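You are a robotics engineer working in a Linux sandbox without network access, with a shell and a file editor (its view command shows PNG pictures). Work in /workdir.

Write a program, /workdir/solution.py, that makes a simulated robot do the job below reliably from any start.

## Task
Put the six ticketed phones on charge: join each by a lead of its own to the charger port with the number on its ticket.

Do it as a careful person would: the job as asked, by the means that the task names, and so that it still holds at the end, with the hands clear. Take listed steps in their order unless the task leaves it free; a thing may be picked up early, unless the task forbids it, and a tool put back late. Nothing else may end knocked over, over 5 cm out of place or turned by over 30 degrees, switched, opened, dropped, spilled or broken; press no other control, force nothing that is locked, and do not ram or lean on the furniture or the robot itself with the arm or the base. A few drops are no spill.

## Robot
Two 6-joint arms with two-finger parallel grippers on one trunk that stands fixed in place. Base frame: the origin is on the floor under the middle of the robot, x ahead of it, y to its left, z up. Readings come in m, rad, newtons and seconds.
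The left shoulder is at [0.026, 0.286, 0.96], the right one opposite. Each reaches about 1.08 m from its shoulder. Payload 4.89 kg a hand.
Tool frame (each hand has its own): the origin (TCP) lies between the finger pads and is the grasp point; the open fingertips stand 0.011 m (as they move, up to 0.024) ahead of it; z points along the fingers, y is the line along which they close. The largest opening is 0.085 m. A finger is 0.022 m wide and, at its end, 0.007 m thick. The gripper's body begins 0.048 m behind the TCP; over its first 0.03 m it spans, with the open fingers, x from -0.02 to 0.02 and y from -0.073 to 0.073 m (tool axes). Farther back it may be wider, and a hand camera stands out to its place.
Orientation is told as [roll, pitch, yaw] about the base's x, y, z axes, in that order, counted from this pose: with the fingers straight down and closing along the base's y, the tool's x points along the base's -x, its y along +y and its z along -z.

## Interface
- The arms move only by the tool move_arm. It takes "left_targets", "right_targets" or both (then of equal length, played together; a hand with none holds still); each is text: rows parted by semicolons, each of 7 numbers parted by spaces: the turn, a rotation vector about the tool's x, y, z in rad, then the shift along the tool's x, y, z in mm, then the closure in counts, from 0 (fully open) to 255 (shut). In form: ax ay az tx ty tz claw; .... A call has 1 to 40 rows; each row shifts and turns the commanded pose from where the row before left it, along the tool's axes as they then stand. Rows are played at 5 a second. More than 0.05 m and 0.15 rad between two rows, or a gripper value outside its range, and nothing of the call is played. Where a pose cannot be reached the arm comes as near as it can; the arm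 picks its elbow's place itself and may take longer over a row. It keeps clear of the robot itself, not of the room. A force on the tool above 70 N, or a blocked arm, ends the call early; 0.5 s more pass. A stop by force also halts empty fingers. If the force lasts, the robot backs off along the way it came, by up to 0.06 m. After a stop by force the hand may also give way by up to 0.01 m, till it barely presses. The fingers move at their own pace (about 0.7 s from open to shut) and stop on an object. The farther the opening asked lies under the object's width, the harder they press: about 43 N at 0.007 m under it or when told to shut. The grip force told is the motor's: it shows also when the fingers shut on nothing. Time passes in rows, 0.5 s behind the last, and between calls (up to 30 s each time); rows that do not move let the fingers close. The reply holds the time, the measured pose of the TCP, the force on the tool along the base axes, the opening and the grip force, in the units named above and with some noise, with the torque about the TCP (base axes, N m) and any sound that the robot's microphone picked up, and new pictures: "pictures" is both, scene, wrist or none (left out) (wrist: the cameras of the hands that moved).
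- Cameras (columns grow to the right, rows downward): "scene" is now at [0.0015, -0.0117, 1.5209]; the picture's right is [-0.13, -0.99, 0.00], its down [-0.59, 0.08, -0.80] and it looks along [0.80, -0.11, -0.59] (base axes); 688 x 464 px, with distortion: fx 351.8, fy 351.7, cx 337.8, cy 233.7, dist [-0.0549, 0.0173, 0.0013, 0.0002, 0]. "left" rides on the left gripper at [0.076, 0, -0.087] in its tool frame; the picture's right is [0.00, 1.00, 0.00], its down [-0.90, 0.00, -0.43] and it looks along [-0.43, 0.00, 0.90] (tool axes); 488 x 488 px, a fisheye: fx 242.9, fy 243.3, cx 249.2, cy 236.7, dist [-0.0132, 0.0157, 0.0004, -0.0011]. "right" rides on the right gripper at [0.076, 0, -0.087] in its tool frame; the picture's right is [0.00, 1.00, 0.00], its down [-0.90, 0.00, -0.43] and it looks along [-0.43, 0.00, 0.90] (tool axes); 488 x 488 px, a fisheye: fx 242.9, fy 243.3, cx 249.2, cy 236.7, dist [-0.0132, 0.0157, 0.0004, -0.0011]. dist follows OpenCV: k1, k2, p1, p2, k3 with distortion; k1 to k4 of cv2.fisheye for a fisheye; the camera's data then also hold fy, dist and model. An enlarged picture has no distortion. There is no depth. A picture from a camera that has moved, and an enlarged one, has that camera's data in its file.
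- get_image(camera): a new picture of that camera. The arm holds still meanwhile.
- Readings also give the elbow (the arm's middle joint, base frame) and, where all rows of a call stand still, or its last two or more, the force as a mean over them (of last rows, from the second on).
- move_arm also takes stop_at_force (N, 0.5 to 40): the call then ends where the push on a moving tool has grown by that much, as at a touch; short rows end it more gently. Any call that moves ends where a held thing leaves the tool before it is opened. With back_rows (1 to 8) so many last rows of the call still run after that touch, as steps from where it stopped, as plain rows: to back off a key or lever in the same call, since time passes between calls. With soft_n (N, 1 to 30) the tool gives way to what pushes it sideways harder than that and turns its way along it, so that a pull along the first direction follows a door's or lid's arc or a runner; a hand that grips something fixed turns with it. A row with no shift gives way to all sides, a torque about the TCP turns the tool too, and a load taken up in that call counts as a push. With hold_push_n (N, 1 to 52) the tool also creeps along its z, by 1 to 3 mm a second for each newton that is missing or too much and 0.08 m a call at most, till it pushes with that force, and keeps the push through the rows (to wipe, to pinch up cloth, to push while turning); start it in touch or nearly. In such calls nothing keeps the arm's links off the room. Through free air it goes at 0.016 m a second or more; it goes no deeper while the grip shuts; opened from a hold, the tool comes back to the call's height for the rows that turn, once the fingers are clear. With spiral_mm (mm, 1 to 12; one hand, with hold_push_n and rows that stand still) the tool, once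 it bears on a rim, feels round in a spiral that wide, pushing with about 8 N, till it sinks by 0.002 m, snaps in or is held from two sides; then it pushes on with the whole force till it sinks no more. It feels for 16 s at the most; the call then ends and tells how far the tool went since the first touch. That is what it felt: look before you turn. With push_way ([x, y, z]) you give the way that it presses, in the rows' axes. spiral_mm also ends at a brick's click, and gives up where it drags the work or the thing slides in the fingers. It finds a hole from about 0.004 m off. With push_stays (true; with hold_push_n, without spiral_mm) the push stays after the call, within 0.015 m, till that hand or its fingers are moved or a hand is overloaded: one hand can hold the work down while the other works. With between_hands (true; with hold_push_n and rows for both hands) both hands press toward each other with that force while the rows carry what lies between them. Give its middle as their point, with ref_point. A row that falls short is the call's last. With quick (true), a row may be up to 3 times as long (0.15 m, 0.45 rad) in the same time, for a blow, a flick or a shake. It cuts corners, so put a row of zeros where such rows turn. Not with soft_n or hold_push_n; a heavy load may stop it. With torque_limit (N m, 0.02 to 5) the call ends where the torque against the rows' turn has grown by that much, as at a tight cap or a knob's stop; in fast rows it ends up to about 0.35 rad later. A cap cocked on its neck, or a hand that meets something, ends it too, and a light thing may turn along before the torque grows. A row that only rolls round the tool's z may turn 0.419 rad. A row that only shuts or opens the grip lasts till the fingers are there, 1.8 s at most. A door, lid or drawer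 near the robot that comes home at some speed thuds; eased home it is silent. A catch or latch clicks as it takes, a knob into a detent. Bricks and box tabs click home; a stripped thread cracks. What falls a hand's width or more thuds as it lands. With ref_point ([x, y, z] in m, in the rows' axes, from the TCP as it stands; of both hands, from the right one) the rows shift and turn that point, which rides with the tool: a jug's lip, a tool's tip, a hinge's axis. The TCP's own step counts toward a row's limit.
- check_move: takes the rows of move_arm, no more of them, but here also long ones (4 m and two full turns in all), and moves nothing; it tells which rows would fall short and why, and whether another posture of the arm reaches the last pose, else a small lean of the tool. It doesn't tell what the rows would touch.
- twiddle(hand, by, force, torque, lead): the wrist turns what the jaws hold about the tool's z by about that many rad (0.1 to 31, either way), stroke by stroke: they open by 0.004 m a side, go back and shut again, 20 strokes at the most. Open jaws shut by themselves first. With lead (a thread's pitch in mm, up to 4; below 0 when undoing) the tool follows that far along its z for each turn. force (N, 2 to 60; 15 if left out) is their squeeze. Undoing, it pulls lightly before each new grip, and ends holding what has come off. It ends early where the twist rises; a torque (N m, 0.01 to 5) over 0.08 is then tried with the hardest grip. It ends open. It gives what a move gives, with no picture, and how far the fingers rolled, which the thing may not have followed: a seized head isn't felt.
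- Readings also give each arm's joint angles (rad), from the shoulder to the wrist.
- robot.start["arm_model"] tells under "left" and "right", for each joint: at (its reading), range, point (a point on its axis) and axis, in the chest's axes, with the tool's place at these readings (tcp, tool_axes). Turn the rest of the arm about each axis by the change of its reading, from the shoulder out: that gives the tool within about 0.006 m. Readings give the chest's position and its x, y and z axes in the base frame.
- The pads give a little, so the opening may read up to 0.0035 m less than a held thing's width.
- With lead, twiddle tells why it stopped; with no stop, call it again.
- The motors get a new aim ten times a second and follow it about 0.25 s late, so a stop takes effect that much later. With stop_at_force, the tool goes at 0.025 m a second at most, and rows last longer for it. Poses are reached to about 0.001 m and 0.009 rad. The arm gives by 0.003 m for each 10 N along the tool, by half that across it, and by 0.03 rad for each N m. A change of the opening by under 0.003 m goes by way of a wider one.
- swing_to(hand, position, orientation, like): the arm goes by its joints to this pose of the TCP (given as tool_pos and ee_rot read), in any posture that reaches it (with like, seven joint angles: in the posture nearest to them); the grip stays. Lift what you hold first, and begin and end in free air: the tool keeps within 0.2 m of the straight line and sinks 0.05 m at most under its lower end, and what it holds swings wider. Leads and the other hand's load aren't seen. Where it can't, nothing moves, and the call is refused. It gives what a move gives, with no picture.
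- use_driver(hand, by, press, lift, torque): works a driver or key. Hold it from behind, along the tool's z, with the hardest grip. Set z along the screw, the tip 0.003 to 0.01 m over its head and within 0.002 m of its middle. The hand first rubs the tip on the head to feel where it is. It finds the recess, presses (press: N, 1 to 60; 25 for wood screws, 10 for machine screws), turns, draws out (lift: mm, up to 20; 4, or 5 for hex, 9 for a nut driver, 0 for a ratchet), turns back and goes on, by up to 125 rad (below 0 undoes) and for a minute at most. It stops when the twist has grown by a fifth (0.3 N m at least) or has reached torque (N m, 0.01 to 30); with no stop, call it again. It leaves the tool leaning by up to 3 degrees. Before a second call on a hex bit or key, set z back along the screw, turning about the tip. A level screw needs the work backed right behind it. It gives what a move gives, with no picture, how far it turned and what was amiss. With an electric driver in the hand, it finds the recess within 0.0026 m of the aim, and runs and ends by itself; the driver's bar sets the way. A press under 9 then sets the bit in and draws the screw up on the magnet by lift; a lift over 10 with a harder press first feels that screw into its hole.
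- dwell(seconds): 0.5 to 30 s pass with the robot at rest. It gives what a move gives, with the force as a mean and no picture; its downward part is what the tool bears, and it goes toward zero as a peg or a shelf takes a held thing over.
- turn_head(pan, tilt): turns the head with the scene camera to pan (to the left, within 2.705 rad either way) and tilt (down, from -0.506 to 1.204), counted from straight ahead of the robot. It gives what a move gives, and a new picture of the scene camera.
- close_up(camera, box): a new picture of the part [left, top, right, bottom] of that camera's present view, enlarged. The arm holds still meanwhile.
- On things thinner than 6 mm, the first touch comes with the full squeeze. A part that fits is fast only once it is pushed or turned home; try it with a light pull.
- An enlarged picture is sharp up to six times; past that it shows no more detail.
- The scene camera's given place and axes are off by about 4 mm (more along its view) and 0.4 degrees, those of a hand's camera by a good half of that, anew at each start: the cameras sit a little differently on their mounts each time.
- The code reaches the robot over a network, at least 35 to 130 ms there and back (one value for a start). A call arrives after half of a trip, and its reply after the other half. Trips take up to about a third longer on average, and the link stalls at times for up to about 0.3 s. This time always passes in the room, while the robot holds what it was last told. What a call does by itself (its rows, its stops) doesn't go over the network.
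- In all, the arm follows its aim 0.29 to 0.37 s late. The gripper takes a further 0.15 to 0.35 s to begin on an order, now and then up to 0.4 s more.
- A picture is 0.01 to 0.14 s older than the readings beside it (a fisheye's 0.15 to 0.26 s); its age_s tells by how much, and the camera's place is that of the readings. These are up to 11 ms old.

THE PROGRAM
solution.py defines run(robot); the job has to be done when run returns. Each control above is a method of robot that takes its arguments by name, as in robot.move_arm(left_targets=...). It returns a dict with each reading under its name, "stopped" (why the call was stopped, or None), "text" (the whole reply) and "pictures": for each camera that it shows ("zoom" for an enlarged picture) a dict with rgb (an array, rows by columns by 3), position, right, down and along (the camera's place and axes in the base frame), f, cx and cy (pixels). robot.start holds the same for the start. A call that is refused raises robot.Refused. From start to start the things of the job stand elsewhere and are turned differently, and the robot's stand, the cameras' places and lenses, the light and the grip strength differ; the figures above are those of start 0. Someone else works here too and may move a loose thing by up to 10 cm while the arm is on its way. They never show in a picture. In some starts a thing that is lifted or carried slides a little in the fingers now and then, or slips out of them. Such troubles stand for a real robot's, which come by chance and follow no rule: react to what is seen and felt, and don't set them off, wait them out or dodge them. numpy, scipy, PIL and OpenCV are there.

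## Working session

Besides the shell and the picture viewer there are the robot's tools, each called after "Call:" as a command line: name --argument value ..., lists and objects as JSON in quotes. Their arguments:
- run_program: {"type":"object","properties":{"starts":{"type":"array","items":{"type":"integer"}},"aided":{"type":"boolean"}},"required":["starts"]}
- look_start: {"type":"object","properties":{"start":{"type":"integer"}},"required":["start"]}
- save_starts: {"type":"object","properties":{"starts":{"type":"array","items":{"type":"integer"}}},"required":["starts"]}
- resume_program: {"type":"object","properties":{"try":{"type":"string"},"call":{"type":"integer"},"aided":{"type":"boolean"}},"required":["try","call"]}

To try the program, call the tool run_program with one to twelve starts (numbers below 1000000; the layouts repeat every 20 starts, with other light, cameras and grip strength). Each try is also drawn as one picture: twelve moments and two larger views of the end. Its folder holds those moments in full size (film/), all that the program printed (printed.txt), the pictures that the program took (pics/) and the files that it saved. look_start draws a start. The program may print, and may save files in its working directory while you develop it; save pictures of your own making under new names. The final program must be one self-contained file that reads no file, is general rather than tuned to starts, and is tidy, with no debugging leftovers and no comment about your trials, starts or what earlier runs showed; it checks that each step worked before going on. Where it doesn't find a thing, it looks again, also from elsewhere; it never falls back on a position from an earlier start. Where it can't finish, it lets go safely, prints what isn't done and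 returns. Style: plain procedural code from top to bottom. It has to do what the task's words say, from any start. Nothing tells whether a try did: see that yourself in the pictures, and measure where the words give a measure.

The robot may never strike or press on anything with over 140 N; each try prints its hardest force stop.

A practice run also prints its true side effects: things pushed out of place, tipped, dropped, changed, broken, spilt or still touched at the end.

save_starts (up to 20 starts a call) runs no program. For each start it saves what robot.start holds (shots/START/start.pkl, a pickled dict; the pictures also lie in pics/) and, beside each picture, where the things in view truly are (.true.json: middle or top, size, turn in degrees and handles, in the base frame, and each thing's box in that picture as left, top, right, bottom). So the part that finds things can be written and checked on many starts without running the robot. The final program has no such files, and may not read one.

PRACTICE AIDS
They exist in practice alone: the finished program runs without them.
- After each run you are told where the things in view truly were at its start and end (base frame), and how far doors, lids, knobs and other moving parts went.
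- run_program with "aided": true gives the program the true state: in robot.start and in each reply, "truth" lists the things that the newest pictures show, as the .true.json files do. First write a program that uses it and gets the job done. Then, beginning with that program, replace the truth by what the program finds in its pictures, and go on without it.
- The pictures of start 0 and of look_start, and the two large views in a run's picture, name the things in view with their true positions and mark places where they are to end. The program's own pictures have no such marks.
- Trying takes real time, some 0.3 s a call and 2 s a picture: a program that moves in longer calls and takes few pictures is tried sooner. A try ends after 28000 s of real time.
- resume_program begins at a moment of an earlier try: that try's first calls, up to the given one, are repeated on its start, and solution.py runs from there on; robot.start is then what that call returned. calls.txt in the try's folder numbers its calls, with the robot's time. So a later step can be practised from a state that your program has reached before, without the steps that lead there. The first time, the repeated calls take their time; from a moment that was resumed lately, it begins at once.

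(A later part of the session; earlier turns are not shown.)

```bash
cd /workdir && cat src/a_head.py src/b_geom.py src/c_move.py
```

```text
"""Put six ticketed phones on charge, each by its own lead to the port with its ticket's number.

Lengths are in metres and angles in radians. The charger and the two phone racks stand in one
row, the "station". Its frame has the origin on the table under the middle of the charger's
front, x pointing into the ports, y to the left and z up.
"""
import cv2
import numpy as np
from scipy.optimize import least_squares, linear_sum_assignment
from scipy.spatial.transform import Rotation

# ---------------------------------------------------------------- the shapes of things
TABLE_GUESS = 0.74
TABLE_HALF_WIDTH = 0.38
PORT_Y = 0.026 * np.array([2.5, 1.5, 0.5, -0.5, -1.5, -2.5])
PHONE_Y = np.array([0.2937, 0.2135, 0.1333, -0.1333, -0.2135, -0.2937])
TICKET_DIGIT = dict(x=0.047, z=0.0295, width=0.0265, height=0.038)
PORT_DIGIT = dict(x=0.0185, z=0.045, width=0.013, height=0.021)
BODY_LENGTH = 0.024
BOOT_WIDTH = 0.006
CABLE_WIDTH = 0.0036
ROW_X = -0.038
PLUGS = {
    "large": dict(width=0.016, height=0.008, metal=(0.009, 0.012, 0.0045),
                  socket_z=0.022, aim_over=0.0008, flush=0.0, socket_inside=(0.0131, 0.0055)),
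    "small": dict(width=0.0122, height=0.0065, metal=(0.0065, 0.0083, 0.0026),
                  socket_z=0.025, aim_over=0.0, flush=-0.001, socket_inside=(0.0094, 0.0036)),
}
# Tints are logarithms of red over green and of blue over green, counted from the table's.
LEAD_TINTS = {"red": (0.85, 0.06), "blue": (-0.45, 0.64), "green": (-0.68, -0.38)}
LEADS = ("white", "grey", "black", *LEAD_TINTS)
DIGIT_SHAPES = """
...###.... ..#####... ...####... .....###.. .########. ...#####..
.#####.... .########. .########. .....###.. .########. ..#######.
######.... ####..###. .###..###. ....####.. .##....... .###..###.
##..###... ###....### ###....### ...##.##.. .##....... ###.......
....###... .......### .......##. ...##.##.. .##....... ###.......
....###... ......###. ......###. ..##..##.. .#######.. ###.####..
....###... .....####. ....####.. ..##..##.. #########. #########.
....###... ....####.. ....#####. .##...##.. ###...#### ###....###
....###... ...###.... .......### ##....##.. .......### ###....###
....###... ..###..... .......### ########## .......### ###....###
....###... .###...... ###....### ########## .......### ###....###
....###... ####...... ####..#### ......##.. ###...#### .###..####
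########## ########## .########. ......##.. .########. ..#######.
########## ########## ...#####.. ......##.. ..#####... ...#####..
"""
DIGITS = [np.array([[c == "#" for c in line.split()[k]] for line in DIGIT_SHAPES.split("\n")[1:-1]],
                   np.float32) for k in range(6)]

# ---------------------------------------------------------------- the robot
HANDS = ("left", "right")
FINGERS_DOWN = np.diag([-1.0, 1.0, -1.0])
FINGERTIP = 0.024
FINGER_WIDTH = 0.022
FINGER_THICKNESS = 0.007
FULL_OPENING = 0.085
FINGER_PLAY = 0.0035
SHUT = 255
TRAVEL_HEIGHT = 0.08
CARRY_HEIGHT = 0.062
PUSH_FORCE = 20
ARM_GIVE = 0.0003
PARK = {"left": np.array([0.42, 0.47, 1.02]), "right": np.array([0.42, -0.47, 1.02])}
#DBG{
COUNT, PICS, EVENTS, LINES = [0], {}, [], []
def note(*a):
    LINES.append(" ".join(np.array2string(x, precision=2, suppress_small=True, max_line_width=300) if isinstance(x, np.ndarray) else "%.2f" % x if isinstance(x, float) else str(x) for x in a))
def event(*a):
    EVENTS.append(a)
def dump(job):
    import pickle
    open("log.txt", "w").write("\n".join(LINES) + "\n")
    pickle.dump(dict(pics=PICS, events=EVENTS, job={k: v for k, v in job.items() if k not in ("robot", "arms")}), open("log.pkl", "wb"))
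#DBG}


# ================================================================ geometry
def about_z(angle):
    return Rotation.from_rotvec([0, 0, angle]).as_matrix()


def tool_axes(yaw, pitch=0.0):
    return Rotation.from_euler("xyz", [0, pitch, yaw]).as_matrix() @ FINGERS_DOWN


def wrap(angle):
    return (angle + np.pi) % (2 * np.pi) - np.pi


def in_base(station, x, y, z):
    return station["origin"] + about_z(station["yaw"]) @ np.array([x, y, z])


def in_station(station, points):
    return (points - station["origin"]) @ about_z(station["yaw"])


def camera_axes(pic):
    return np.column_stack([pic["right"], pic["down"], pic["along"]])


def project(pic, points):
    """Pixel (column, row) of points given in the base frame."""
    x, y, z = np.moveaxis((np.asarray(points) - pic["position"]) @ camera_axes(pic), -1, 0)
    if pic.get("model") == "fisheye":
        r = np.hypot(x, y) + 1e-12
        angle = np.arctan2(r, z)
        bent = angle * np.polyval([*pic["dist"][::-1], 1], angle ** 2)
        a, b = x / r * bent, y / r * bent
    else:
        a, b = x / np.maximum(z, 1e-6), y / np.maximum(z, 1e-6)
        if pic.get("model"):
            r2 = np.minimum(a * a + b * b, 3.0)
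            scale = 1 + pic["dist"][0] * r2 + pic["dist"][1] * r2 ** 2
            a, b = a * scale, b * scale
    return np.stack([pic["f"] * a + pic["cx"], pic.get("fy", pic["f"]) * b + pic["cy"]], -1)


def sample(pic, points):
    """Colours of a grid of points, and which of them lie inside the picture."""
    uv = project(pic, points).astype(np.float32)
    rows, cols = pic["rgb"].shape[:2]
    seen = (uv[..., 0] > 0) & (uv[..., 0] < cols - 1) & (uv[..., 1] > 0) & (uv[..., 1] < rows - 1)
    rgb = cv2.remap(pic["rgb"].astype(np.float32), uv[..., 0], uv[..., 1], cv2.INTER_LINEAR,
                    borderMode=cv2.BORDER_REPLICATE)
    return rgb, seen


def grid(centre, across, down, width, height, step):
    """Points on a plane round a centre, laid out like the pixels of a picture."""
    cols = np.arange(-round(width / 2 / step), round(width / 2 / step) + 1) * step
    rows = np.arange(-round(height / 2 / step), round(height / 2 / step) + 1) * step
    return centre + cols[None, :, None] * across + rows[:, None, None] * down


def flat_grid(centre, yaw, width, length, step):
    """A level grid as seen from above, with the direction yaw pointing up."""
    axes = about_z(yaw)
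    return grid(centre, -axes[:, 1], -axes[:, 0], width, length, step)


def peak(score):
    """Row, column (to a fraction of a pixel) and value of the highest point."""
    r, c = np.unravel_index(np.argmax(score), score.shape)
    place = []
    for line, i in ((score[:, c], r), (score[r], c)):
        bend = line[i - 1] - 2 * line[i] + line[i + 1] if 0 < i < len(line) - 1 else 0
        place.append(i + 0.5 * (line[i - 1] - line[i + 1]) / bend if bend < 0 else float(i))
    return place[0], place[1], float(score[r, c])


def grid_point(points, row, col):
    return points[0, 0] + row * (points[1, 0] - points[0, 0]) + col * (points[0, 1] - points[0, 0])


def window(image, row, col, half_rows, half_cols):
    """A part of an image round a pixel, with the part's first row and column."""
    r0, c0 = max(int(round(row)) - half_rows, 0), max(int(round(col)) - half_cols, 0)
    return image[r0:int(round(row)) + half_rows + 1, c0:int(round(col)) + half_cols + 1], r0, c0


# ================================================================ moving and taking pictures
def measured_pose(reply, hand):
    turn = Rotation.from_euler("xyz", reply[hand + "_ee_rot"]).as_matrix()
    return np.array(reply[hand + "_tool_pos"], float), turn @ FINGERS_DOWN


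def new_arm(start, hand):
    """What the program keeps about an arm: its commanded pose, last readings and camera."""
    pos, axes = measured_pose(start, hand)
    pic = start["pictures"][hand]
    lens = {k: v for k, v in pic.items() if k != "rgb"}
    return dict(hand=hand, pos=pos, axes=axes, way=np.zeros(3), claw=0, reply=start, readings=3,
                lens=lens, mount_error=np.zeros(6), mount_pos=axes.T @ (pic["position"] - pos), mount_axes=axes.T @ camera_axes(pic),
                column=np.array(start["arm_model"][hand]["point"][0][:2]))


def claw_for(opening):
    return int(np.clip(round(255 * (1 - opening / FULL_OPENING)), 0, 255))


def leg_rows(arm, pos, axes=None, step=0.045, count=None):
    """Rows of a straight leg from the commanded pose, which is advanced to the leg's end."""
    axes = arm["axes"] if axes is None else axes
    turn = Rotation.from_matrix(arm["axes"].T @ axes).as_rotvec()
    shift = pos - arm["pos"]
    count = count or int(max(1, np.ceil(np.linalg.norm(shift) / step), np.ceil(np.linalg.norm(turn) / 0.14)))
    rows = []
    for _ in range(count):
        numbers = [*(turn / count), *(1000 * arm["axes"].T @ shift / count)]
        rows.append(" ".join("%.5f" % n for n in numbers) + " %d" % arm["claw"])
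        arm["axes"] = arm["axes"] @ Rotation.from_rotvec(turn / count).as_matrix()
    arm["pos"], arm["axes"], arm["way"] = np.array(pos, float), axes, shift / (np.linalg.norm(shift) + 1e-9)
    return rows


def still_rows(arm, count=1):
    return ["0 0 0 0 0 0 %d" % arm["claw"]] * count


def note_reply(arm, reply, pushing=False):
    """Keep the readings. The record of the commanded pose is a running mean of what they show;
    after a push or a stop, it is set along the way that the tool went."""
    arm["reply"] = reply
    pos, axes = measured_pose(reply, arm["hand"])
    shift, turn = pos - arm["pos"], Rotation.from_matrix(arm["axes"].T @ axes).as_rotvec()
    note("  mv", arm["hand"][0], reply["time"], 1000 * shift, 1000 * turn, reply[arm["hand"] + "_force"], 1000 * reply[arm["hand"] + "_opening"], (reply["stopped"] or "")[:90], [l for l in reply["text"].split("\n") if "heard" in l] or "")  #DBG
    way = -arm["axes"][:, 0] if pushing else arm["way"]
    if (pushing or reply["stopped"]) and np.linalg.norm(np.cross(way, shift)) < 0.005 and np.linalg.norm(turn) < 0.04:
        force = np.array(reply[arm["hand"] + "_force"]) * (pushing and not reply["stopped"])
        arm["pos"] = arm["pos"] + way * (way @ (shift - ARM_GIVE * force))
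        arm["readings"] = 3
        return
    if reply["stopped"] or np.linalg.norm(shift) > 0.008 or np.linalg.norm(turn) > 0.04:
        arm["readings"] = 0
    share = 1 / min(arm["readings"] + 1, 8)
    arm["readings"] += 1
    arm["pos"] = arm["pos"] + share * shift
    arm["axes"] = arm["axes"] @ Rotation.from_rotvec(share * turn).as_matrix()


def play(robot, arm, rows, **options):
    for first in range(0, len(rows), 40):
        reply = robot.move_arm(**{arm["hand"] + "_targets": ";".join(rows[first:first + 40])}, **options)
        if reply["stopped"]:
            break
    note_reply(arm, reply, "hold_push_n" in options)
    return reply


def trim(robot, arm, place, tolerance, point=np.zeros(3)):
    """Take out the arm's play: nudge a point of the tool to a place, within a tolerance for each axis."""
    for _ in range(4):
        pos, axes = measured_pose(arm["reply"], arm["hand"])
        miss = place - pos - axes @ point
        if arm["reply"]["stopped"] or np.all(np.abs(miss) < tolerance) or np.linalg.norm(miss) > 0.008:
            return
        play(robot, arm, leg_rows(arm, arm["pos"] + 0.8 * miss), stop_at_force=4)


def play_both(robot, arms, rows):
    count = max(len(rows[hand]) for hand in HANDS)
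    rows = {hand: rows[hand] + still_rows(arms[hand], count - len(rows[hand])) for hand in HANDS}
    for first in range(0, count, 40):
        reply = robot.move_arm(**{hand + "_targets": ";".join(rows[hand][first:first + 40]) for hand in HANDS})
        if reply["stopped"]:
            break
    for hand in HANDS:
        note_reply(arms[hand], reply)


def with_pose(pic, position, axes):
    return dict(pic, position=position, right=axes[:, 0], down=axes[:, 1], along=axes[:, 2])


def corrected(pic, mount_error):
    axes = camera_axes(pic)
    return with_pose(dict(pic, uncorrected=pic), pic["position"] + axes @ mount_error[:3],
                     axes @ Rotation.from_rotvec(mount_error[3:]).as_matrix())


def enlarge(robot, camera, view, size, points):
    """An enlarged picture of a camera that takes in the given points."""
    uv = project(view, points).reshape(-1, 2)
    low, high = np.clip(uv.min(0), 0, np.array(size) - 20), np.clip(uv.max(0), 0, size)
    high = np.maximum(high, low + 20)
    COUNT[0] += 1  #DBG
    return robot.close_up(camera=camera, box=[int(n) for n in (*low, *high)])["pictures"]["zoom"]


def hand_picture(robot, arm, points):
    pos, axes = measured_pose(arm["reply"], arm["hand"])
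    view = with_pose(arm["lens"], pos + axes @ arm["mount_pos"], axes @ arm["mount_axes"])
    size = robot.start["pictures"][arm["hand"]]["rgb"].shape[1::-1]
    pic = corrected(enlarge(robot, arm["hand"], view, size, points), arm["mount_error"])
    pic["index"] = COUNT[0] - 1  #DBG
    PICS[pic["index"]] = dict({k: v for k, v in pic.items() if k not in ("rgb", "uncorrected")}, tool_pos=pos, tool_axes=axes)  #DBG
    return dict(pic, tool_pos=pos, tool_axes=axes)


def scene_picture(robot, view, points):
    return enlarge(robot, "scene", view, view["rgb"].shape[1::-1], points)


def outline(centre, yaw, width, length):
    """Corners and side middles of a level rectangle."""
    steps = [(i * length / 2, j * width / 2, 0) for i in (-1, 0, 1) for j in (-1, 0, 1)]
    return centre + np.array(steps) @ about_z(yaw).T


def viewing_place(arm, target, axes, distance, lean):
    """The TCP's place from which the camera sees a target this far off and this far over its axis."""
    camera = axes @ arm["mount_axes"]
    sight = np.cos(lean) * camera[:, 2] - np.sin(lean) * camera[:, 1]
    return target - distance * sight - axes @ arm["mount_pos"]
```

```bash
cd /workdir && cat src/d_station.py src/e_plugs.py
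```

```text
# ================================================================ finding and reading the station
def digit_template(digit, size, step):
    """A dark digit with a pale margin, at the scale of a grid."""
    fine = cv2.resize(DIGITS[digit], (round(size["width"] / step) * 4, round(size["height"] / step) * 4))
    margin = 4 * max(1, round(0.003 / step))
    fine = np.pad(fine, ((margin, margin), (2 * margin, 2 * margin)))
    return 1 - cv2.resize(fine, None, fx=0.25, fy=0.25, interpolation=cv2.INTER_AREA)


def match(image, template):
    """Normalised correlation with the template's middle at each pixel."""
    rows, cols = template.shape
    padded = cv2.copyMakeBorder(image, rows // 2, (rows - 1) // 2, cols // 2, (cols - 1) // 2,
                                cv2.BORDER_REPLICATE)
    return cv2.matchTemplate(padded, template, cv2.TM_CCOEFF_NORMED)


def ticket_row(pic, centre):
    """The station's pose from the row of six ticket digits, or None."""
    step, best = 0.002, (0, None, None, None)
    templates = [digit_template(d, TICKET_DIGIT, step) for d in range(6)]
    shifts = np.round(-PHONE_Y / step).astype(int)
    for yaw in np.radians(np.arange(-21, 22, 3)):
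        points = flat_grid(centre, yaw, 1.3, 0.6, step)
        rgb, seen = sample(pic, points)
        likeness = np.max([match(rgb.mean(2), t) for t in templates], 0) * seen
        wide = cv2.dilate(likeness, np.ones((7, 7)))
        row, col, score = peak(np.mean([np.roll(wide, -s, 1) for s in shifts], 0))
        if score > best[0]:
            best = (score, points, likeness, (row, col))
    score, points, likeness, place = best
    if score < 0.6:
        return None
    found = []
    for shift in shifts:
        part, r0, c0 = window(likeness, place[0], place[1] + shift, 8, 8)
        if part.size == 0 or part.max() < 0.45:
            return None
        row, col, _ = peak(part)
        found.append(grid_point(points, r0 + row, c0 + col))
    slope, middle = np.polyfit(PHONE_Y, np.array(found), 1)
    yaw = np.arctan2(-slope[0], slope[1])
    note("row score %.2f scale %.3f" % (score, np.linalg.norm(slope)))  #DBG
    return dict(origin=middle - about_z(yaw) @ [TICKET_DIGIT["x"], 0, TICKET_DIGIT["z"]], yaw=yaw)


def digit_scores(pic, station, y, size, dark):
    """How much the digit printed at this place looks like each of 1 to 6."""
    step = size["height"] / 80
    centre = in_base(station, size["x"], y, size["z"])
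    rgb, _ = sample(pic, flat_grid(centre, station["yaw"], 2.2 * size["width"], 1.6 * size["height"], step))
    grey = rgb.mean(2)
    low, high = np.percentile(window(grey, grey.shape[0] / 2, grey.shape[1] / 2, 36, 22)[0], [8, 92])
    ink = (grey < (low + high) / 2) == dark
    _, labels, stats, middles = cv2.connectedComponentsWithStats(ink.astype(np.uint8))
    fitting = [k for k in range(1, len(stats)) if 60 < stats[k, 3] < 100 and stats[k, 4] > 400
               and abs(middles[k, 0] / grey.shape[1] - 0.5) < 0.22]
    if not fitting:
        return np.zeros(6)
    k = min(fitting, key=lambda k: abs(middles[k, 0] / grey.shape[1] - 0.5))
    left, top, width, height = stats[k, :4]
    shape = cv2.resize((labels == k)[top:top + height, left:left + width].astype(np.float32), (10, 14),
                       interpolation=cv2.INTER_AREA)
    return np.nan_to_num([np.corrcoef(shape.ravel(), d.ravel())[0, 1] for d in DIGITS])


def numbers_from(scores, least):
    """Give each of six digits a different number; None if the reading is doubtful."""
    scores = np.array(scores)
    rows, cols = linear_sum_assignment(-scores)
    note("digits", cols + 1, np.round(scores[rows, cols], 2), np.round(np.sort(scores, 1)[:, -2], 2))  #DBG
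    return [int(c) + 1 for c in cols] if np.sort(scores[rows, cols])[1] > least else None


def find_station(robot):
    """Find the station with the head camera and read the tickets and the port numbers."""
    for pan, tilt in ((0, 0.8), (0.3, 0.7), (-0.3, 0.7), (0, 0.95)):
        view = robot.turn_head(pan=pan, tilt=tilt)["pictures"]["scene"]
        centre = about_z(pan / 2) @ [0.78, 0, TABLE_GUESS + TICKET_DIGIT["z"]]
        station = ticket_row(scene_picture(robot, view, outline(centre, pan / 2, 1.0, 0.4)), centre)
        if station is None:
            continue
        tickets = []
        for rack in (PHONE_Y[:3], PHONE_Y[3:]):
            middle = in_base(station, TICKET_DIGIT["x"], rack[1], TICKET_DIGIT["z"])
            pic = scene_picture(robot, view, outline(middle, station["yaw"], 0.25, 0.1))
            tickets += [digit_scores(pic, station, y, TICKET_DIGIT, True) for y in rack]
        middle = in_base(station, PORT_DIGIT["x"], 0, PORT_DIGIT["z"])
        pic = scene_picture(robot, view, outline(middle, station["yaw"], 0.2, 0.1))
        station["tickets"] = numbers_from(tickets, 0.6)
        station["port_numbers"] = numbers_from([digit_scores(pic, station, y, PORT_DIGIT, False)
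                                                for y in PORT_Y], 0.3)
        if station["tickets"] and station["port_numbers"]:
            return station
    return None


def box_sum(image, width, height, step):
    """Sum of an image over a centred box whose sides need not be whole pixels."""
    sides = []
    for half in (width / 2 / step, height / 2 / step):
        at = np.arange(-np.ceil(half), np.ceil(half) + 1)
        sides.append(np.clip(half + 0.5 - np.abs(at), 0, 1).astype(np.float32))
    return cv2.sepFilter2D(image, -1, *sides, borderType=cv2.BORDER_REPLICATE) * step ** 2


def socket_map(pic, centre, yaw, kind, width, height):
    """How much each point of an upright face looks like a socket: dark within a pale rim."""
    step = 0.00015
    points = grid(centre, -about_z(yaw)[:, 1], np.array([0, 0, -1.0]), width, height, step)
    rgb, seen = sample(pic, points)
    light = np.log(rgb.mean(2) + 8)
    w, h = PLUGS[kind]["socket_inside"]
    sizes = [(w + grow, h + grow) for grow in (-0.0018, 0, 0.0014, 0.003)]
    sums = [box_sum(light, a, b, step) for a, b in sizes]
    inner, rim, outer = [(sums[i + 1] - sums[i]) / (np.prod(sizes[i + 1]) - np.prod(sizes[i])) for i in range(3)]
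    score = np.minimum(rim - inner, 1) + (rim - outer if kind == "large" else 0)
    return points, score * seen, step


def find_socket(pic, guess, yaw, kind, slack):
    """The point of the face through guess at which a socket shows, and how plainly it does."""
    points, score, step = socket_map(pic, guess, yaw, kind, 2 * slack + 0.02, 2 * slack + 0.012)
    reach = round(slack / step)
    part, r0, c0 = window(score, score.shape[0] // 2, score.shape[1] // 2, reach, reach)
    row, col, value = peak(part)
    return grid_point(points, r0 + row, c0 + col), value


def find_ports(pic, station, slack):
    """Points on the lines of sight to those of the charger's ports that show in a picture."""
    centre = in_base(station, 0, 0, PLUGS["large"]["socket_z"])
    points, score, step = socket_map(pic, centre, station["yaw"], "large", 0.16 + 2 * slack, 0.012 + 2 * slack)
    shifts = np.round(-PORT_Y / step).astype(int)
    wide = cv2.dilate(score, np.ones((25, 25)))
    together = np.mean([np.roll(wide, -s, 1) for s in shifts], 0)
    reach = round(slack / step)
    part, r0, c0 = window(together, score.shape[0] // 2, score.shape[1] // 2, reach, reach)
    row, col, _ = peak(part)
    ports = []
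    for shift in shifts:
        part, r1, c1 = window(score, r0 + row, c0 + col + shift, 30, 30)
        r, c, value = peak(part)
        if value > 0.25:
            ports.append(grid_point(points, r1 + r, c1 + c))
    note("ports", len(ports), "%.2f" % together.max())  #DBG
    return ports


def fit_station(station, sightings):
    """Fit the station's pose and each hand camera's mounting error to the ports seen."""
    def misses(x):
        pose = dict(origin=x[:3], yaw=x[3])
        errors = dict(zip(HANDS, x[4:].reshape(2, 6)))
        out = [x[4:] / np.tile([0.003] * 3 + [0.004] * 3, 2), [(x[2] - TABLE_GUESS) / 0.005]]
        ports = np.array([in_base(pose, 0, y, PLUGS["large"]["socket_z"]) for y in PORT_Y])
        for hand, pic, pixels in sightings:
            size = np.linalg.norm(ports - pic["position"], axis=1)[:, None] / pic["f"]
            miss = ((project(corrected(pic, errors[hand]), ports) - pixels) * size / 0.00015).ravel()
            out.append(miss / (1 + miss ** 2 / 4) ** 0.4)
        return np.concatenate(out)

    fit = least_squares(misses, [*station["origin"], station["yaw"]] + [0.0] * 12, x_scale=0.001)
    note("fit", 1000 * fit.x, "rms %.2f" % np.sqrt(np.mean(fit.fun[13:] ** 2)))  #DBG
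    return (dict(origin=fit.x[:3], yaw=fit.x[3]), dict(zip(HANDS, fit.x[4:].reshape(2, 6))),
            np.sqrt(np.mean(fit.fun ** 2)))


def calibrate(robot, arms, station, hand, sightings):
    """Look at the ports from several sides with one hand; true if they fit the charger's shape."""
    arm = arms[hand]
    side = 1 if hand == "left" else -1
    good = 0
    for yaw, pitch, distance, lean in ((-0.7, -0.65, 0.22, 0.2), (-0.1, -0.85, 0.19, 0.25),
                                       (0.5, -0.5, 0.22, 0.1), (0, -0.2, 0.19, 0.05)):
        target = in_base(station, 0, 0, PLUGS["large"]["socket_z"])
        axes = tool_axes(station["yaw"] + side * yaw, pitch)
        place = viewing_place(arm, target, axes, distance, lean)
        place[2] = max(place[2], station["origin"][2] + 0.1)
        play(robot, arm, leg_rows(arm, place, axes) + still_rows(arm, 3))
        pic = hand_picture(robot, arm, outline(target, station["yaw"], 0.17 if sightings else 0.21, 0.05))
        ports = find_ports(pic, station, 0.012 if sightings else 0.025)
        if len(ports) < 6:
            continue
        sighting = (hand, pic["uncorrected"], project(pic, ports))
        pose, errors, miss = fit_station(station, sightings + [sighting])
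        if miss < 2.5:
            good += 1
            sightings.append(sighting)
            station.update(pose)
            for name in HANDS:
                arms[name]["mount_error"] = errors[name]
    return good >= 3


def find_phone_sockets(robot, arm, station, phone_y):
    """The sockets of one rack's phones: where they show, else where the rack's shape puts them."""
    yaw, height = station["yaw"], PLUGS["small"]["socket_z"]
    target, axes = in_base(station, 0, phone_y[1], height), tool_axes(yaw, -0.5)
    play(robot, arm, leg_rows(arm, viewing_place(arm, target, axes, 0.22, 0.15), axes) + still_rows(arm, 3))
    pic = hand_picture(robot, arm, outline(target, yaw, 0.2, 0.03))
    sockets = []
    for y in phone_y:
        socket = in_base(station, 0, y, height)
        point, value = find_socket(pic, socket, yaw, "small", 0.004)
        if value > 0.25:
            sight = point - pic["position"]
            socket = pic["position"] + sight * (socket[2] - pic["position"][2]) / sight[2]
        note("socket", 1000 * (in_station(station, socket) - [0, y, height]), value)  #DBG
        sockets.append(socket)
    return sockets


# ================================================================ finding plugs on the table
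def ramp(values, low, high):
    return np.clip((values - low) / (high - low), 0, 1)


def pixel_rays(pic):
    rows, cols = np.indices(pic["rgb"].shape[:2])
    rays = np.stack([(cols - pic["cx"]) / pic["f"], (rows - pic["cy"]) / pic["f"], np.ones(rows.shape)], -1)
    return rays @ camera_axes(pic).T


def box_corners(centre, yaw, size):
    signs = np.array([(i, j, k) for i in (-1, 1) for j in (-1, 1) for k in (-1, 1)])
    return centre + (signs * np.array(size) / 2) @ about_z(yaw).T


def table_mask(pic, station, seated):
    """Pixels that look at the open table: not at the station, a seated plug or the fingers."""
    rays = pixel_rays(pic)
    mask = rays[..., 2] < -0.2
    drop = np.minimum(rays[..., 2:], -0.2)
    for height in (0.0, 0.045):
        points = in_station(station, pic["position"] + rays * (station["origin"][2] + height - pic["position"][2]) / drop)
        mask &= (points[..., 0] < -0.003) | (np.abs(points[..., 1]) > 0.34)
        if height == 0:
            mask &= np.abs(points[..., 1]) < TABLE_HALF_WIDTH + 0.05
    eye = pic["tool_axes"].T @ (pic["position"] - pic["tool_pos"])
    sight = rays @ pic["tool_axes"]
    mask &= eye[0] + sight[..., 0] * (FINGERTIP - eye[2]) / np.maximum(sight[..., 2], 0.01) > 0.012
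    mask = mask.astype(np.uint8)
    for kind, socket in seated:
        size = np.array([BODY_LENGTH + 0.004, PLUGS[kind]["width"] + 0.002, PLUGS[kind]["height"] + 0.002])
        corners = box_corners(socket - about_z(station["yaw"])[:, 0] * BODY_LENGTH / 2, station["yaw"], size)
        if np.all((corners - pic["position"]) @ pic["along"] > 0.02):
            cv2.fillConvexPoly(mask, cv2.convexHull(project(pic, corners).astype(np.int32)), 0)
    return mask > 0


def colour_maps(pic, mask):
    """Per pixel, from 0 to 1: how much it has each lead's colour, and how much it is not bare table."""
    logs = np.log(cv2.GaussianBlur(pic["rgb"].astype(np.float32), (0, 0), 0.8) + 10)
    light, red, blue = logs.mean(2), logs[..., 0] - logs[..., 1], logs[..., 2] - logs[..., 1]
    if mask.sum() < 2000:
        return {name: np.zeros_like(light) for name in (*LEADS, "any")}
    wood = mask & (red - blue >= np.percentile((red - blue)[mask], 35))
    light, red, blue = [channel - np.median(channel[wood]) for channel in (light, red, blue)]
    bare = (mask & (np.hypot(red, blue) < 0.06) & (light > -0.6)).astype(np.float32)
    blur = 0.015 * pic["f"] / (pic["position"][2] - TABLE_GUESS) / 4
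    weight, *sums = [cv2.GaussianBlur(cv2.resize(bare * channel, None, fx=0.25, fy=0.25, interpolation=cv2.INTER_AREA),
                                      (0, 0), blur) for channel in (1, light, red, blue)]
    light, red, blue = [channel - cv2.resize(total / (weight + 0.01), channel.shape[::-1])
                        for channel, total in zip((light, red, blue), sums)]
    tint = np.hypot(red, blue)
    maps = {}
    for name, (a, b) in LEAD_TINTS.items():
        along = (red * a + blue * b) / np.hypot(a, b)
        maps[name] = ramp(along / np.hypot(a, b), 0.3, 0.55) * ramp(along / (tint + 1e-6), 0.8, 0.9)
    neutral = ramp(tint, 0.36, 0.26)
    cold = ramp(blue - red, 0.05, 0.12) * ramp(blue, 0.0, 0.05) * neutral
    maps["white"] = cold * ramp(light, -0.02, 0.12)
    maps["grey"] = cold * ramp(light, 0.17, 0.06) * ramp(light, -0.65, -0.45)
    maps["black"] = neutral * ramp(light, -0.45, -0.7) * np.maximum(ramp(blue - red, 0, 0.06), ramp(light, -0.9, -1.2))
    maps["any"] = np.max([*maps.values(), cold, ramp(tint, 0.15, 0.25)], 0)
    return {name: (chart * mask).astype(np.float32) for name, chart in maps.items()}


def look_up(chart, pic, points):
    """Values of a picture-sized chart at points in space, 0 outside the picture."""
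    uv = project(pic, points).astype(np.float32)
    return cv2.remap(chart, uv[..., 0], uv[..., 1], cv2.INTER_LINEAR, borderValue=0)


def plug_probes(plug, eye, band):
    """Points just inside (weight above 0) and outside (below 0) of a plug's outline as seen from
    eye, in the plug's frame: origin in the middle of its body, x toward the tip. Of a plug in a
    socket only the rear part stands against the table."""
    colour, kind = plug["colour"], plug["kind"]
    w, top, half = PLUGS[kind]["width"] / 2, PLUGS[kind]["height"] / 2 - 0.0004, BODY_LENGTH / 2
    pale = {"white": 1.5, "grey": 0.8}.get(colour, 0)  # pale flanks take on the table's tint
    foot = top * (max(pale - 0.7 * plug.get("in_socket", 0), 0) - 0.8)
    tip = half + PLUGS[kind]["metal"][0]
    probes = []
    for side in (-1, 1):
        z = foot if side * eye[1] > w else top
        for x in np.linspace(-0.8, 0.8, 7) * half:
            probes += [(x, side * (w - band), z, 1), (x, side * (w + band), z, -1)]
        z = foot if -eye[0] > half else top
        for y in (0.62 * w, 0.8 * w):
            probes += [(band - half, side * y, z, 1), (-band - half, side * (y + 0.0006), z, -1)]
        z = foot if eye[0] > half else top
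        for y, beyond in ((0.3 * w, -0.4), (0.82 * w, -1)):
            probes += [(half - band, side * y, z, 1), (half + band, side * y, z, beyond)]
        for back in (0.006, 0.009, 0.012):
            probes += [(-half - back, 0, 0, 0.7), (-half - back, side * 0.006, 0, -0.7)]
        probes += [(tip + 0.004, side * 0.001, 0, -1), (0, side * 0.002, top, 1)]
    probes = np.array([probe for probe in probes if probe[0] < -0.002 or not plug.get("in_socket")])
    return probes[:, :3], probes[:, 3] / probes[probes[:, 3] > 0, 3].sum()


def best_pose(chart, pic, plug, shifts, turns, band):
    """The plug at that one of all these shifts and turns at which it fits its colour's chart best."""
    moves = np.array([(a, b, 0) for a in shifts for b in shifts])
    best = dict(plug, score=-1)
    for yaw in plug["yaw"] + turns:
        axes = about_z(yaw)
        points, weights = plug_probes(plug, axes.T @ (pic["position"] - plug["centre"]), band)
        scores = look_up(chart, pic, plug["centre"] + (moves[:, None] + points[None]) @ axes.T) @ weights
        if scores.max() > best["score"]:
            best.update(score=float(scores.max()), centre=plug["centre"] + axes @ moves[scores.argmax()], yaw=wrap(yaw))
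    return best


def lead_chart(pic, colour, pixel):
    """A lead's colour map, at one half where another lead may hide it."""
    others = np.max([pic["maps"][name] for name in LEADS if name != colour], 0)
    return cv2.GaussianBlur(np.maximum(pic["maps"][colour], 0.4 * others), (0, 0), 0.0004 / pixel)


def refine_pose(chart, pic, plug):
    for reach, turn, band in ((0.002, 0.12, 0.0013), (0.0007, 0.04, 0.001)):
        plug = best_pose(chart, pic, plug, np.linspace(-reach, reach, 9), np.linspace(-turn, turn, 7), band)
    return plug


def find_plugs(pic, colour, table_z):
    """The loose plugs of one colour in a picture, each fitted as either kind."""
    rows, cols = pic["rgb"].shape[:2]
    sight = pixel_rays(pic)[rows // 2, cols // 2]
    middle = pic["position"] + sight * (table_z + 0.006 - pic["position"][2]) / sight[2]
    pixel = np.linalg.norm(middle - pic["position"]) / pic["f"]
    span = min(0.6, 1.5 * pixel * cols)
    points = flat_grid(middle, 0, span, span, 0.001)
    disc = cv2.getStructuringElement(cv2.MORPH_ELLIPSE, (13, 13)).astype(np.float32)
    solid = cv2.filter2D(look_up(pic["maps"][colour], pic, points), -1, disc / disc.sum())
    solid = cv2.GaussianBlur(solid, (0, 0), 2.5)
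    chart = lead_chart(pic, colour, pixel)
    found = []
    for _ in range(5):
        row, col, value = peak(solid)
        if value < 0.34:
            break
        cv2.circle(solid, (round(col), round(row)), 17, 0, -1)
        fits = {}
        for kind in PLUGS:
            centre = np.array([*grid_point(points, row, col)[:2], table_z + PLUGS[kind]["height"] / 2])
            plug = best_pose(chart, pic, dict(colour=colour, kind=kind, centre=centre, yaw=0.0),
                             np.linspace(-0.009, 0.009, 13), np.radians(np.arange(0, 360, 10)), 0.0018)
            fits[kind] = refine_pose(chart, pic, plug)
        best = max(fits.values(), key=lambda plug: plug["score"])
        corners = project(pic, outline(best["centre"], best["yaw"], 0.022, 0.036))
        if best["score"] > 0.4 and corners.min() > 0 and corners.max() < cols - 1:
            found.append((best["score"], best["centre"], fits))
    kept = []
    for _, centre, fits in sorted(found, key=lambda entry: -entry[0]):
        if all(np.linalg.norm(centre - other) > 0.013 for other, _ in kept):
            kept.append((centre, fits))
    return [fits for _, fits in kept]


def clutter_round(job, pic, plug):
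    """Millimetre maps round a plug, in its frame: what is in the fingers' way, what of that is taller
    than a cable on the table, and what lies on the plug itself."""
    shape, table_z = PLUGS[plug["kind"]], job["station"]["origin"][2]
    along, across = np.meshgrid(np.arange(-50, 41) * 0.001, np.arange(-30, 31) * 0.001, indexing="ij")
    flat = np.stack([along, across, np.zeros_like(along)], -1) @ about_z(plug["yaw"]).T + [*plug["centre"][:2], table_z]
    low, top = flat + [0, 0, 0.003], flat + [0, 0, shape["height"]]
    half = np.where(along > -BODY_LENGTH / 2 - 0.002, shape["width"], BOOT_WIDTH) / 2
    own = cv2.dilate(look_up(pic["maps"][plug["colour"]], pic, low), np.ones((3, 3))) > 0.3
    taken = (look_up(pic["maps"]["any"], pic, low) > 0.5) & (np.abs(across) > half + np.where(own, 0.0045, 0.0018))
    tall = cv2.morphologyEx(taken.astype(np.uint8), cv2.MORPH_OPEN, cv2.getStructuringElement(cv2.MORPH_ELLIPSE, (7, 7))) > 0
    for end in job["ends"]:
        if end["seated"]:
            tall |= taken & (np.linalg.norm(low - end["socket"], axis=-1) < 0.1)
    shut_off = look_up(pic["mask"].astype(np.float32), pic, low) < 0.5
    others = np.max([look_up(pic["maps"][name], pic, top) for name in LEADS if name != plug["colour"]], 0)
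    on_top = ((others > 0.5) & (look_up(pic["maps"][plug["colour"]], pic, top) < 0.3)
              & (np.abs(across) < shape["width"] / 2 - 0.0005) & (np.abs(along) < BODY_LENGTH / 2 - 0.0015))
    return dict(along=along, across=across, taken=taken | shut_off, tall=tall | shut_off, on_top=on_top)


def choose_grip(job, pic, plug, tried):
    """Where along a plug, and how far over the table, the fingers meet the least clutter. A grip that
    is fit for plugging in is called true; the others serve to bring the plug into the clear."""
    maps, shape = clutter_round(job, pic, plug), PLUGS[plug["kind"]]
    grips = []
    for shift in np.arange(-30, 18) * 0.001:
        width = shape["width"] if shift > -0.0245 else BOOT_WIDTH
        swept = ((np.abs(maps["across"]) < width / 2 + FINGER_PLAY + FINGER_THICKNESS + 0.001)
                 & (np.abs(maps["along"] - shift) < FINGER_WIDTH / 2 + 0.001))
        taken, tall, on_top = [int((maps[name] & swept).sum()) for name in ("taken", "tall", "on_top")]
        true = -0.0105 < shift < -0.0025
        cost = 500 * abs(shift + 0.005) + 2 * max(on_top - 8, 0)
        grips.append(dict(shift=shift, width=width, lift=0.001, true=true, cost=cost + taken + (0 if true else 12)))
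        if true:
            grips.append(dict(shift=shift, width=width, lift=0.0042, true=False, cost=cost + 14 + tall + 0.05 * taken))
    for grip in grips:
        grip["cost"] += 20 * sum(old["lift"] == grip["lift"] and abs(old["shift"] - grip["shift"]) < 0.008 for old in tried)
    grip = min(grips, key=lambda grip: grip["cost"])
    grip["true"] &= abs(wrap(plug["yaw"] - job["station"]["yaw"])) < 2.0
    grip["covered"] = maps["on_top"].sum() > 8
    return grip


def cable_grip(job, pic, colour, near, least):
    """Place and heading of a stretch of a lead's cable, near a point but least away from it, that has
    room for the fingers on both sides; None if there is none."""
    step, best = 0.001, (160, None)
    centre = np.array([*near[:2], job["station"]["origin"][2] + CABLE_WIDTH / 2])
    for yaw in job["station"]["yaw"] + np.radians(np.arange(-90, 90, 12)):
        points = flat_grid(centre, yaw, 0.22, 0.22, step)
        line = box_sum(look_up(pic["maps"][colour], pic, points), 0.0025, 0.02, step) / (0.0025 * 0.02)
        taken = 1 - look_up(pic["mask"] - pic["maps"]["any"], pic, points)
        beside = 1e6 * (box_sum(taken, 0.028, 0.026, step) - box_sum(taken, 0.008, 0.026, step))
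        distance = np.linalg.norm(points - centre, axis=-1)
        row, col, value = peak(-(beside + 200 * (1 - line) + 800 * distance + 200 * (distance < least)))
        if -value < best[0]:
            best = (-value, (grid_point(points, row, col), yaw))
    note("cable", colour, best[0])  #DBG
    return best[1]


def seat_of(job, pic, end):
    """How a plug sits in its socket: the fit's score, how far it stands out, and its turn."""
    yaw = job["station"]["yaw"]
    home = end["socket"] - about_z(yaw)[:, 0] * BODY_LENGTH / 2
    chart = lead_chart(pic, end["colour"], np.linalg.norm(home - pic["position"]) / pic["f"])
    plug = dict(colour=end["colour"], kind=end["kind"], centre=home, yaw=yaw, in_socket=True)
    plug = best_pose(chart, pic, plug, np.linspace(-0.007, 0.007, 15), np.linspace(-0.24, 0.24, 7), 0.0018)
    plug = refine_pose(chart, pic, plug)
    return plug, about_z(yaw).T @ (home - plug["centre"]), wrap(plug["yaw"] - yaw)
```

```bash
cd /workdir && cat src/f_search.py src/g_grip.py
```

```text
# ================================================================ looking for a plug
def rise(job, arm):
    """Rows that lift the tool straight up to where it clears everything on the table."""
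    height = job["station"]["origin"][2] + TRAVEL_HEIGHT
    return leg_rows(arm, np.array([*arm["pos"][:2], height]), step=0.03) if arm["pos"][2] < height - 0.005 else []


def park(job):
    if job["hand"]:
        arm = job["arms"][job["hand"]]
        play(job["robot"], arm, rise(job, arm) + leg_rows(arm, PARK[arm["hand"]], tool_axes(0)))
    job["hand"] = None


def take_arm(job, *places):
    """The arm that reaches all these places most easily. The other one is parked first."""
    def reach(hand):
        far = max(np.linalg.norm(place[:2] - job["arms"][hand]["column"]) for place in places)
        return far - (0.05 if hand == job["hand"] and far < 0.86 else 0)

    hand = min(HANDS, key=reach)
    if hand != job["hand"]:
        park(job)
    job["hand"] = hand
    return job["arms"][hand]


def table_picture(job, arm, target, yaw, wide, hide_seated=True):
    """A picture of the table round a target from above, with its colour maps."""
    distance, lean, size = (0.26, 0.3, 0.24) if wide else (0.18, 0.18, 0.11)
    target, axes = np.array([*target[:2], job["station"]["origin"][2]]), tool_axes(yaw)
    rows = rise(job, arm) + leg_rows(arm, viewing_place(arm, target, axes, distance, lean), axes)
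    play(job["robot"], arm, rows + still_rows(arm, 2))
    pic = hand_picture(job["robot"], arm, outline(target, yaw, size, size))
    seated = [(end["kind"], end["socket"]) for end in job["ends"] if end["seated"] and hide_seated]
    pic["mask"] = table_mask(pic, job["station"], seated)
    pic["maps"] = colour_maps(pic, pic["mask"])
    event("wide" if wide else "close", pic["index"], seated)  #DBG
    return pic


def note_plugs(job, pic, colours):
    """Update where the loose plugs of these colours lie and how they can be gripped. Gives those seen."""
    def near(end, plug, distance):
        return end["seen"] is not None and np.linalg.norm(end["seen"]["centre"] - plug["centre"]) < distance

    seen = []
    for colour in colours:
        ends = [end for end in job["ends"] if end["colour"] == colour and not end["seated"]]
        found = find_plugs(pic, colour, job["station"]["origin"][2]) if ends else []
        gains = np.zeros((len(ends), len(found) + 2))
        for i, end in enumerate(ends):
            for j, fits in enumerate(found):
                plug = fits[end["kind"]]
                gains[i, j] = plug["score"] - 0.7 + 0.25 * near(end, plug, 0.025)
                if len(ends) == 1:
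                    gains[i, j] += 0.1
                else:
                    partner = ends[1 - i]
                    gains[i, j] += plug["score"] - fits[partner["kind"]]["score"] - 0.3 * near(partner, plug, 0.012)
        for i, j in zip(*linear_sum_assignment(-gains)):
            if gains[i, j] > 0:
                plug = found[j][ends[i]["kind"]]
                ends[i]["seen"] = dict(plug, grip=choose_grip(job, pic, plug, ends[i]["tried"]))
                seen.append((colour, plug["kind"]))
                event("seen", pic["index"], colour, plug["kind"], ends[i]["seen"], gains[i, j])  #DBG
    return seen


def search_places(station):
    return [in_base(station, x, y, 0) for x in (-0.1, -0.2) for y in (-0.28, -0.09, 0.09, 0.28)]


def survey(job):
    """Look over the table for the loose plugs."""
    for number, place in enumerate(search_places(job["station"])):
        if number < 4 or not all(end["seen"] for end in job["ends"]):
            note_plugs(job, table_picture(job, take_arm(job, place), place, job["station"]["yaw"], True), LEADS)


def hand_yaw(job, yaw):
    """The tool's yaw for a plug with this heading: the same, or the opposite if it points back."""
    turn = wrap(yaw - job["station"]["yaw"])
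    return job["station"]["yaw"] + (turn if abs(turn) < 2.0 else wrap(turn + np.pi))


def look_closely(job, end, goal):
    """Hover over a plug until it lies square under the camera. Gives the arm, or None if it is not there."""
    for _ in range(3):
        guess = end["seen"]
        arm = take_arm(job, guess["centre"] + 0.03 * about_z(guess["yaw"])[:, 0], goal)
        arm["claw"] = claw_for(PLUGS[end["kind"]]["width"] + 2 * FINGER_PLAY)
        pic = table_picture(job, arm, guess["centre"], hand_yaw(job, guess["yaw"]), False)
        if (end["colour"], end["kind"]) not in note_plugs(job, pic, [end["colour"]]):
            return None
        plug = end["seen"]
        if np.linalg.norm(plug["centre"] - guess["centre"]) < 0.014 and abs(wrap(plug["yaw"] - guess["yaw"])) < 0.6:
            break
    return arm


def locate(job, end, goal):
    """Look for a plug where it was last seen, then round that place, then all over the table.
    Gives the arm that hovers over it, or None."""
    arm = look_closely(job, end, goal) if end["seen"] else None
    last = end["seen"]["centre"] if end["seen"] else end["row"]
    for place in [last] + sorted(search_places(job["station"]), key=lambda place: np.linalg.norm(place - last)):
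        if arm:
            break
        note("search", end["colour"], end["kind"])  #DBG
        pic = table_picture(job, take_arm(job, place, goal), place, job["station"]["yaw"], True)
        if (end["colour"], end["kind"]) in note_plugs(job, pic, LEADS):
            arm = look_closely(job, end, goal)
    return arm


# ================================================================ gripping and moving things
def opening_of(arm):
    return arm["reply"][arm["hand"] + "_opening"]


def holds(arm):
    return opening_of(arm) > 0.0018 and arm["claw"] == SHUT


def let_go(job, arm, opening):
    arm["claw"] = claw_for(opening)
    play(job["robot"], arm, still_rows(arm))
    play(job["robot"], arm, rise(job, arm) or still_rows(arm))


def pinch(job, arm, tips, yaw, width, leeway):
    """Lower the fingertips to a point, astride a thing this wide, and shut them. They may stop up to
    leeway too high. True if they then hold something; if not, the hand is left free and up."""
    robot, place = job["robot"], tips + [0, 0, FINGERTIP]
    arm["claw"] = claw_for(width + 2 * FINGER_PLAY)
    above = np.array([*place[:2], max(place[2] + 0.016, job["station"]["origin"][2] + CARRY_HEIGHT)])
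    play(robot, arm, leg_rows(arm, above, tool_axes(yaw)))
    if not arm["reply"]["stopped"]:
        play(robot, arm, leg_rows(arm, place + [0, 0, 0.011], step=0.008), stop_at_force=3)
        trim(robot, arm, place + [0, 0, 0.011], [0.0025, 0.0013, 0.002])
    if not arm["reply"]["stopped"]:
        play(robot, arm, leg_rows(arm, place, count=4), stop_at_force=3)
        trim(robot, arm, place, [0.004, 0.004, 0.0009])
    short = measured_pose(arm["reply"], arm["hand"])[0] - place
    note("pinch", 1000 * short)  #DBG
    if np.linalg.norm(short[:2]) < 0.006 and short[2] < leeway:
        arm["claw"] = SHUT
        play(robot, arm, still_rows(arm))
        note("opening", 1000 * opening_of(arm), arm["reply"][arm["hand"] + "_grip_force"])  #DBG
        if holds(arm):
            return True
    let_go(job, arm, width + 2 * FINGER_PLAY)
    return False


def grasp(job, arm, plug):
    """Take a loose plug by its chosen grip. Gives how it is held, or None."""
    grip, shape = plug["grip"], PLUGS[plug["kind"]]
    tips = plug["centre"] + grip["shift"] * about_z(plug["yaw"])[:, 0]
    tips[2] = job["station"]["origin"][2] + grip["lift"]
    yaw = hand_yaw(job, plug["yaw"])
    if not pinch(job, arm, tips, yaw, grip["width"], shape["height"] - grip["lift"] - 0.0008):
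        return None
    pos, axes = measured_pose(arm["reply"], arm["hand"])
    deep = pos[2] - FINGERTIP - tips[2] < 0.002
    return dict(middle=axes.T @ (plug["centre"] - pos) * [1, 0, 1], backward=abs(wrap(yaw - plug["yaw"])) > 1,
                true=grip["true"] and deep and -0.002 < opening_of(arm) - shape["width"] < 0.0012)


def carry(job, arm, place, axes):
    """Take the held plug over the cables to above a place; true if it is still held there."""
    height = job["station"]["origin"][2] + CARRY_HEIGHT
    rows = leg_rows(arm, np.array([*arm["pos"][:2], height]), step=0.015)
    rows += leg_rows(arm, np.array([*place[:2], height]), axes, step=0.025)
    play(job["robot"], arm, rows)
    return holds(arm) and not arm["reply"]["stopped"]


def lay_down(job, arm, end, hold, spot):
    """Put the held plug on the table, pointing at the station, with its cable trailing behind it."""
    robot, yaw = job["robot"], job["station"]["yaw"]
    behind = -0.02 * about_z(yaw)[:, 0]
    if hold["backward"]:
        yaw += np.copysign(1.7, wrap(end["seen"]["yaw"] + np.pi - yaw))
    axes = tool_axes(yaw)
    place = np.array([*spot[:2], end["seen"]["centre"][2]]) - axes @ hold["middle"]
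    if holds(arm) and carry(job, arm, place + behind, axes):
        play(robot, arm, leg_rows(arm, place + [0, 0, 0.012], step=0.012))
    if holds(arm) and not arm["reply"]["stopped"]:
        play(robot, arm, leg_rows(arm, place, count=4), stop_at_force=3)
    centre = arm["pos"] + arm["axes"] @ hold["middle"]
    let_go(job, arm, max(opening_of(arm), BOOT_WIDTH) + 2 * FINGER_PLAY)
    end["seen"] = dict(end["seen"], centre=np.array([*centre[:2], end["seen"]["centre"][2]]), yaw=yaw + np.pi * hold["backward"])


def move_cable(job, arm, point, yaw, shift, lift):
    """Pick a cable up at a point and put it down a little way off."""
    robot = job["robot"]
    tips = np.array([*point[:2], job["station"]["origin"][2]])
    if not pinch(job, arm, tips, yaw, CABLE_WIDTH, 0.0025):
        return
    start = arm["pos"]
    for offset in ([0, 0, lift], shift + [0, 0, lift], shift + [0, 0, 0.003]):
        play(robot, arm, leg_rows(arm, start + offset, step=0.008), stop_at_force=3)
    let_go(job, arm, CABLE_WIDTH + 2 * FINGER_PLAY)


def uncover(job, arm, end):
    """Move aside the cable that is most in the way at a plug; true if there was one to take."""
    plug, station = end["seen"], job["station"]
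    pic = table_picture(job, arm, plug["centre"], station["yaw"], True)
    points = flat_grid(plug["centre"], plug["yaw"], 0.036, 0.034, 0.001)
    shares = {colour: look_up(pic["maps"][colour], pic, points) for colour in LEADS if colour != end["colour"]}
    colour = max(shares, key=lambda colour: shares[colour].sum())
    found = cable_grip(job, pic, colour, plug["centre"], 0.02) if shares[colour].sum() > 30 else None
    if found is None:
        return False
    point, yaw = found
    across = about_z(yaw)[:, 1]
    side = (np.average(points.reshape(-1, 3), 0, shares[colour].ravel()) - plug["centre"]) @ across
    note("UNCOVER", end["colour"], end["kind"], colour, 1000 * in_station(station, point), float(yaw), 1000 * side)  #DBG
    move_cable(job, arm, point, yaw, np.copysign(0.04, side) * across, 0.025)
    note_plugs(job, table_picture(job, arm, plug["centre"], station["yaw"], True), LEADS)
    return True


def draw_out(job, end):
    """Lift a lead by its cable and move it a little, to bring a plug that hides or is wedged into view."""
    station = job["station"]
    last = end["seen"]["centre"] if end["seen"] else end["row"]
    middle = in_base(station, -0.11, in_station(station, last)[1], 0)
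    arm = take_arm(job, middle, last)
    found = cable_grip(job, table_picture(job, arm, middle, station["yaw"], True), end["colour"], last, 0.035)
    if found:
        point, yaw = found
        note("DRAW", end["colour"], end["kind"], 1000 * in_station(station, point), float(yaw))  #DBG
        toward = -1 if in_station(station, point)[0] > -0.13 else 1
        move_cable(job, arm, point, yaw, toward * 0.04 * about_z(station["yaw"])[:, 0], 0.04)
```

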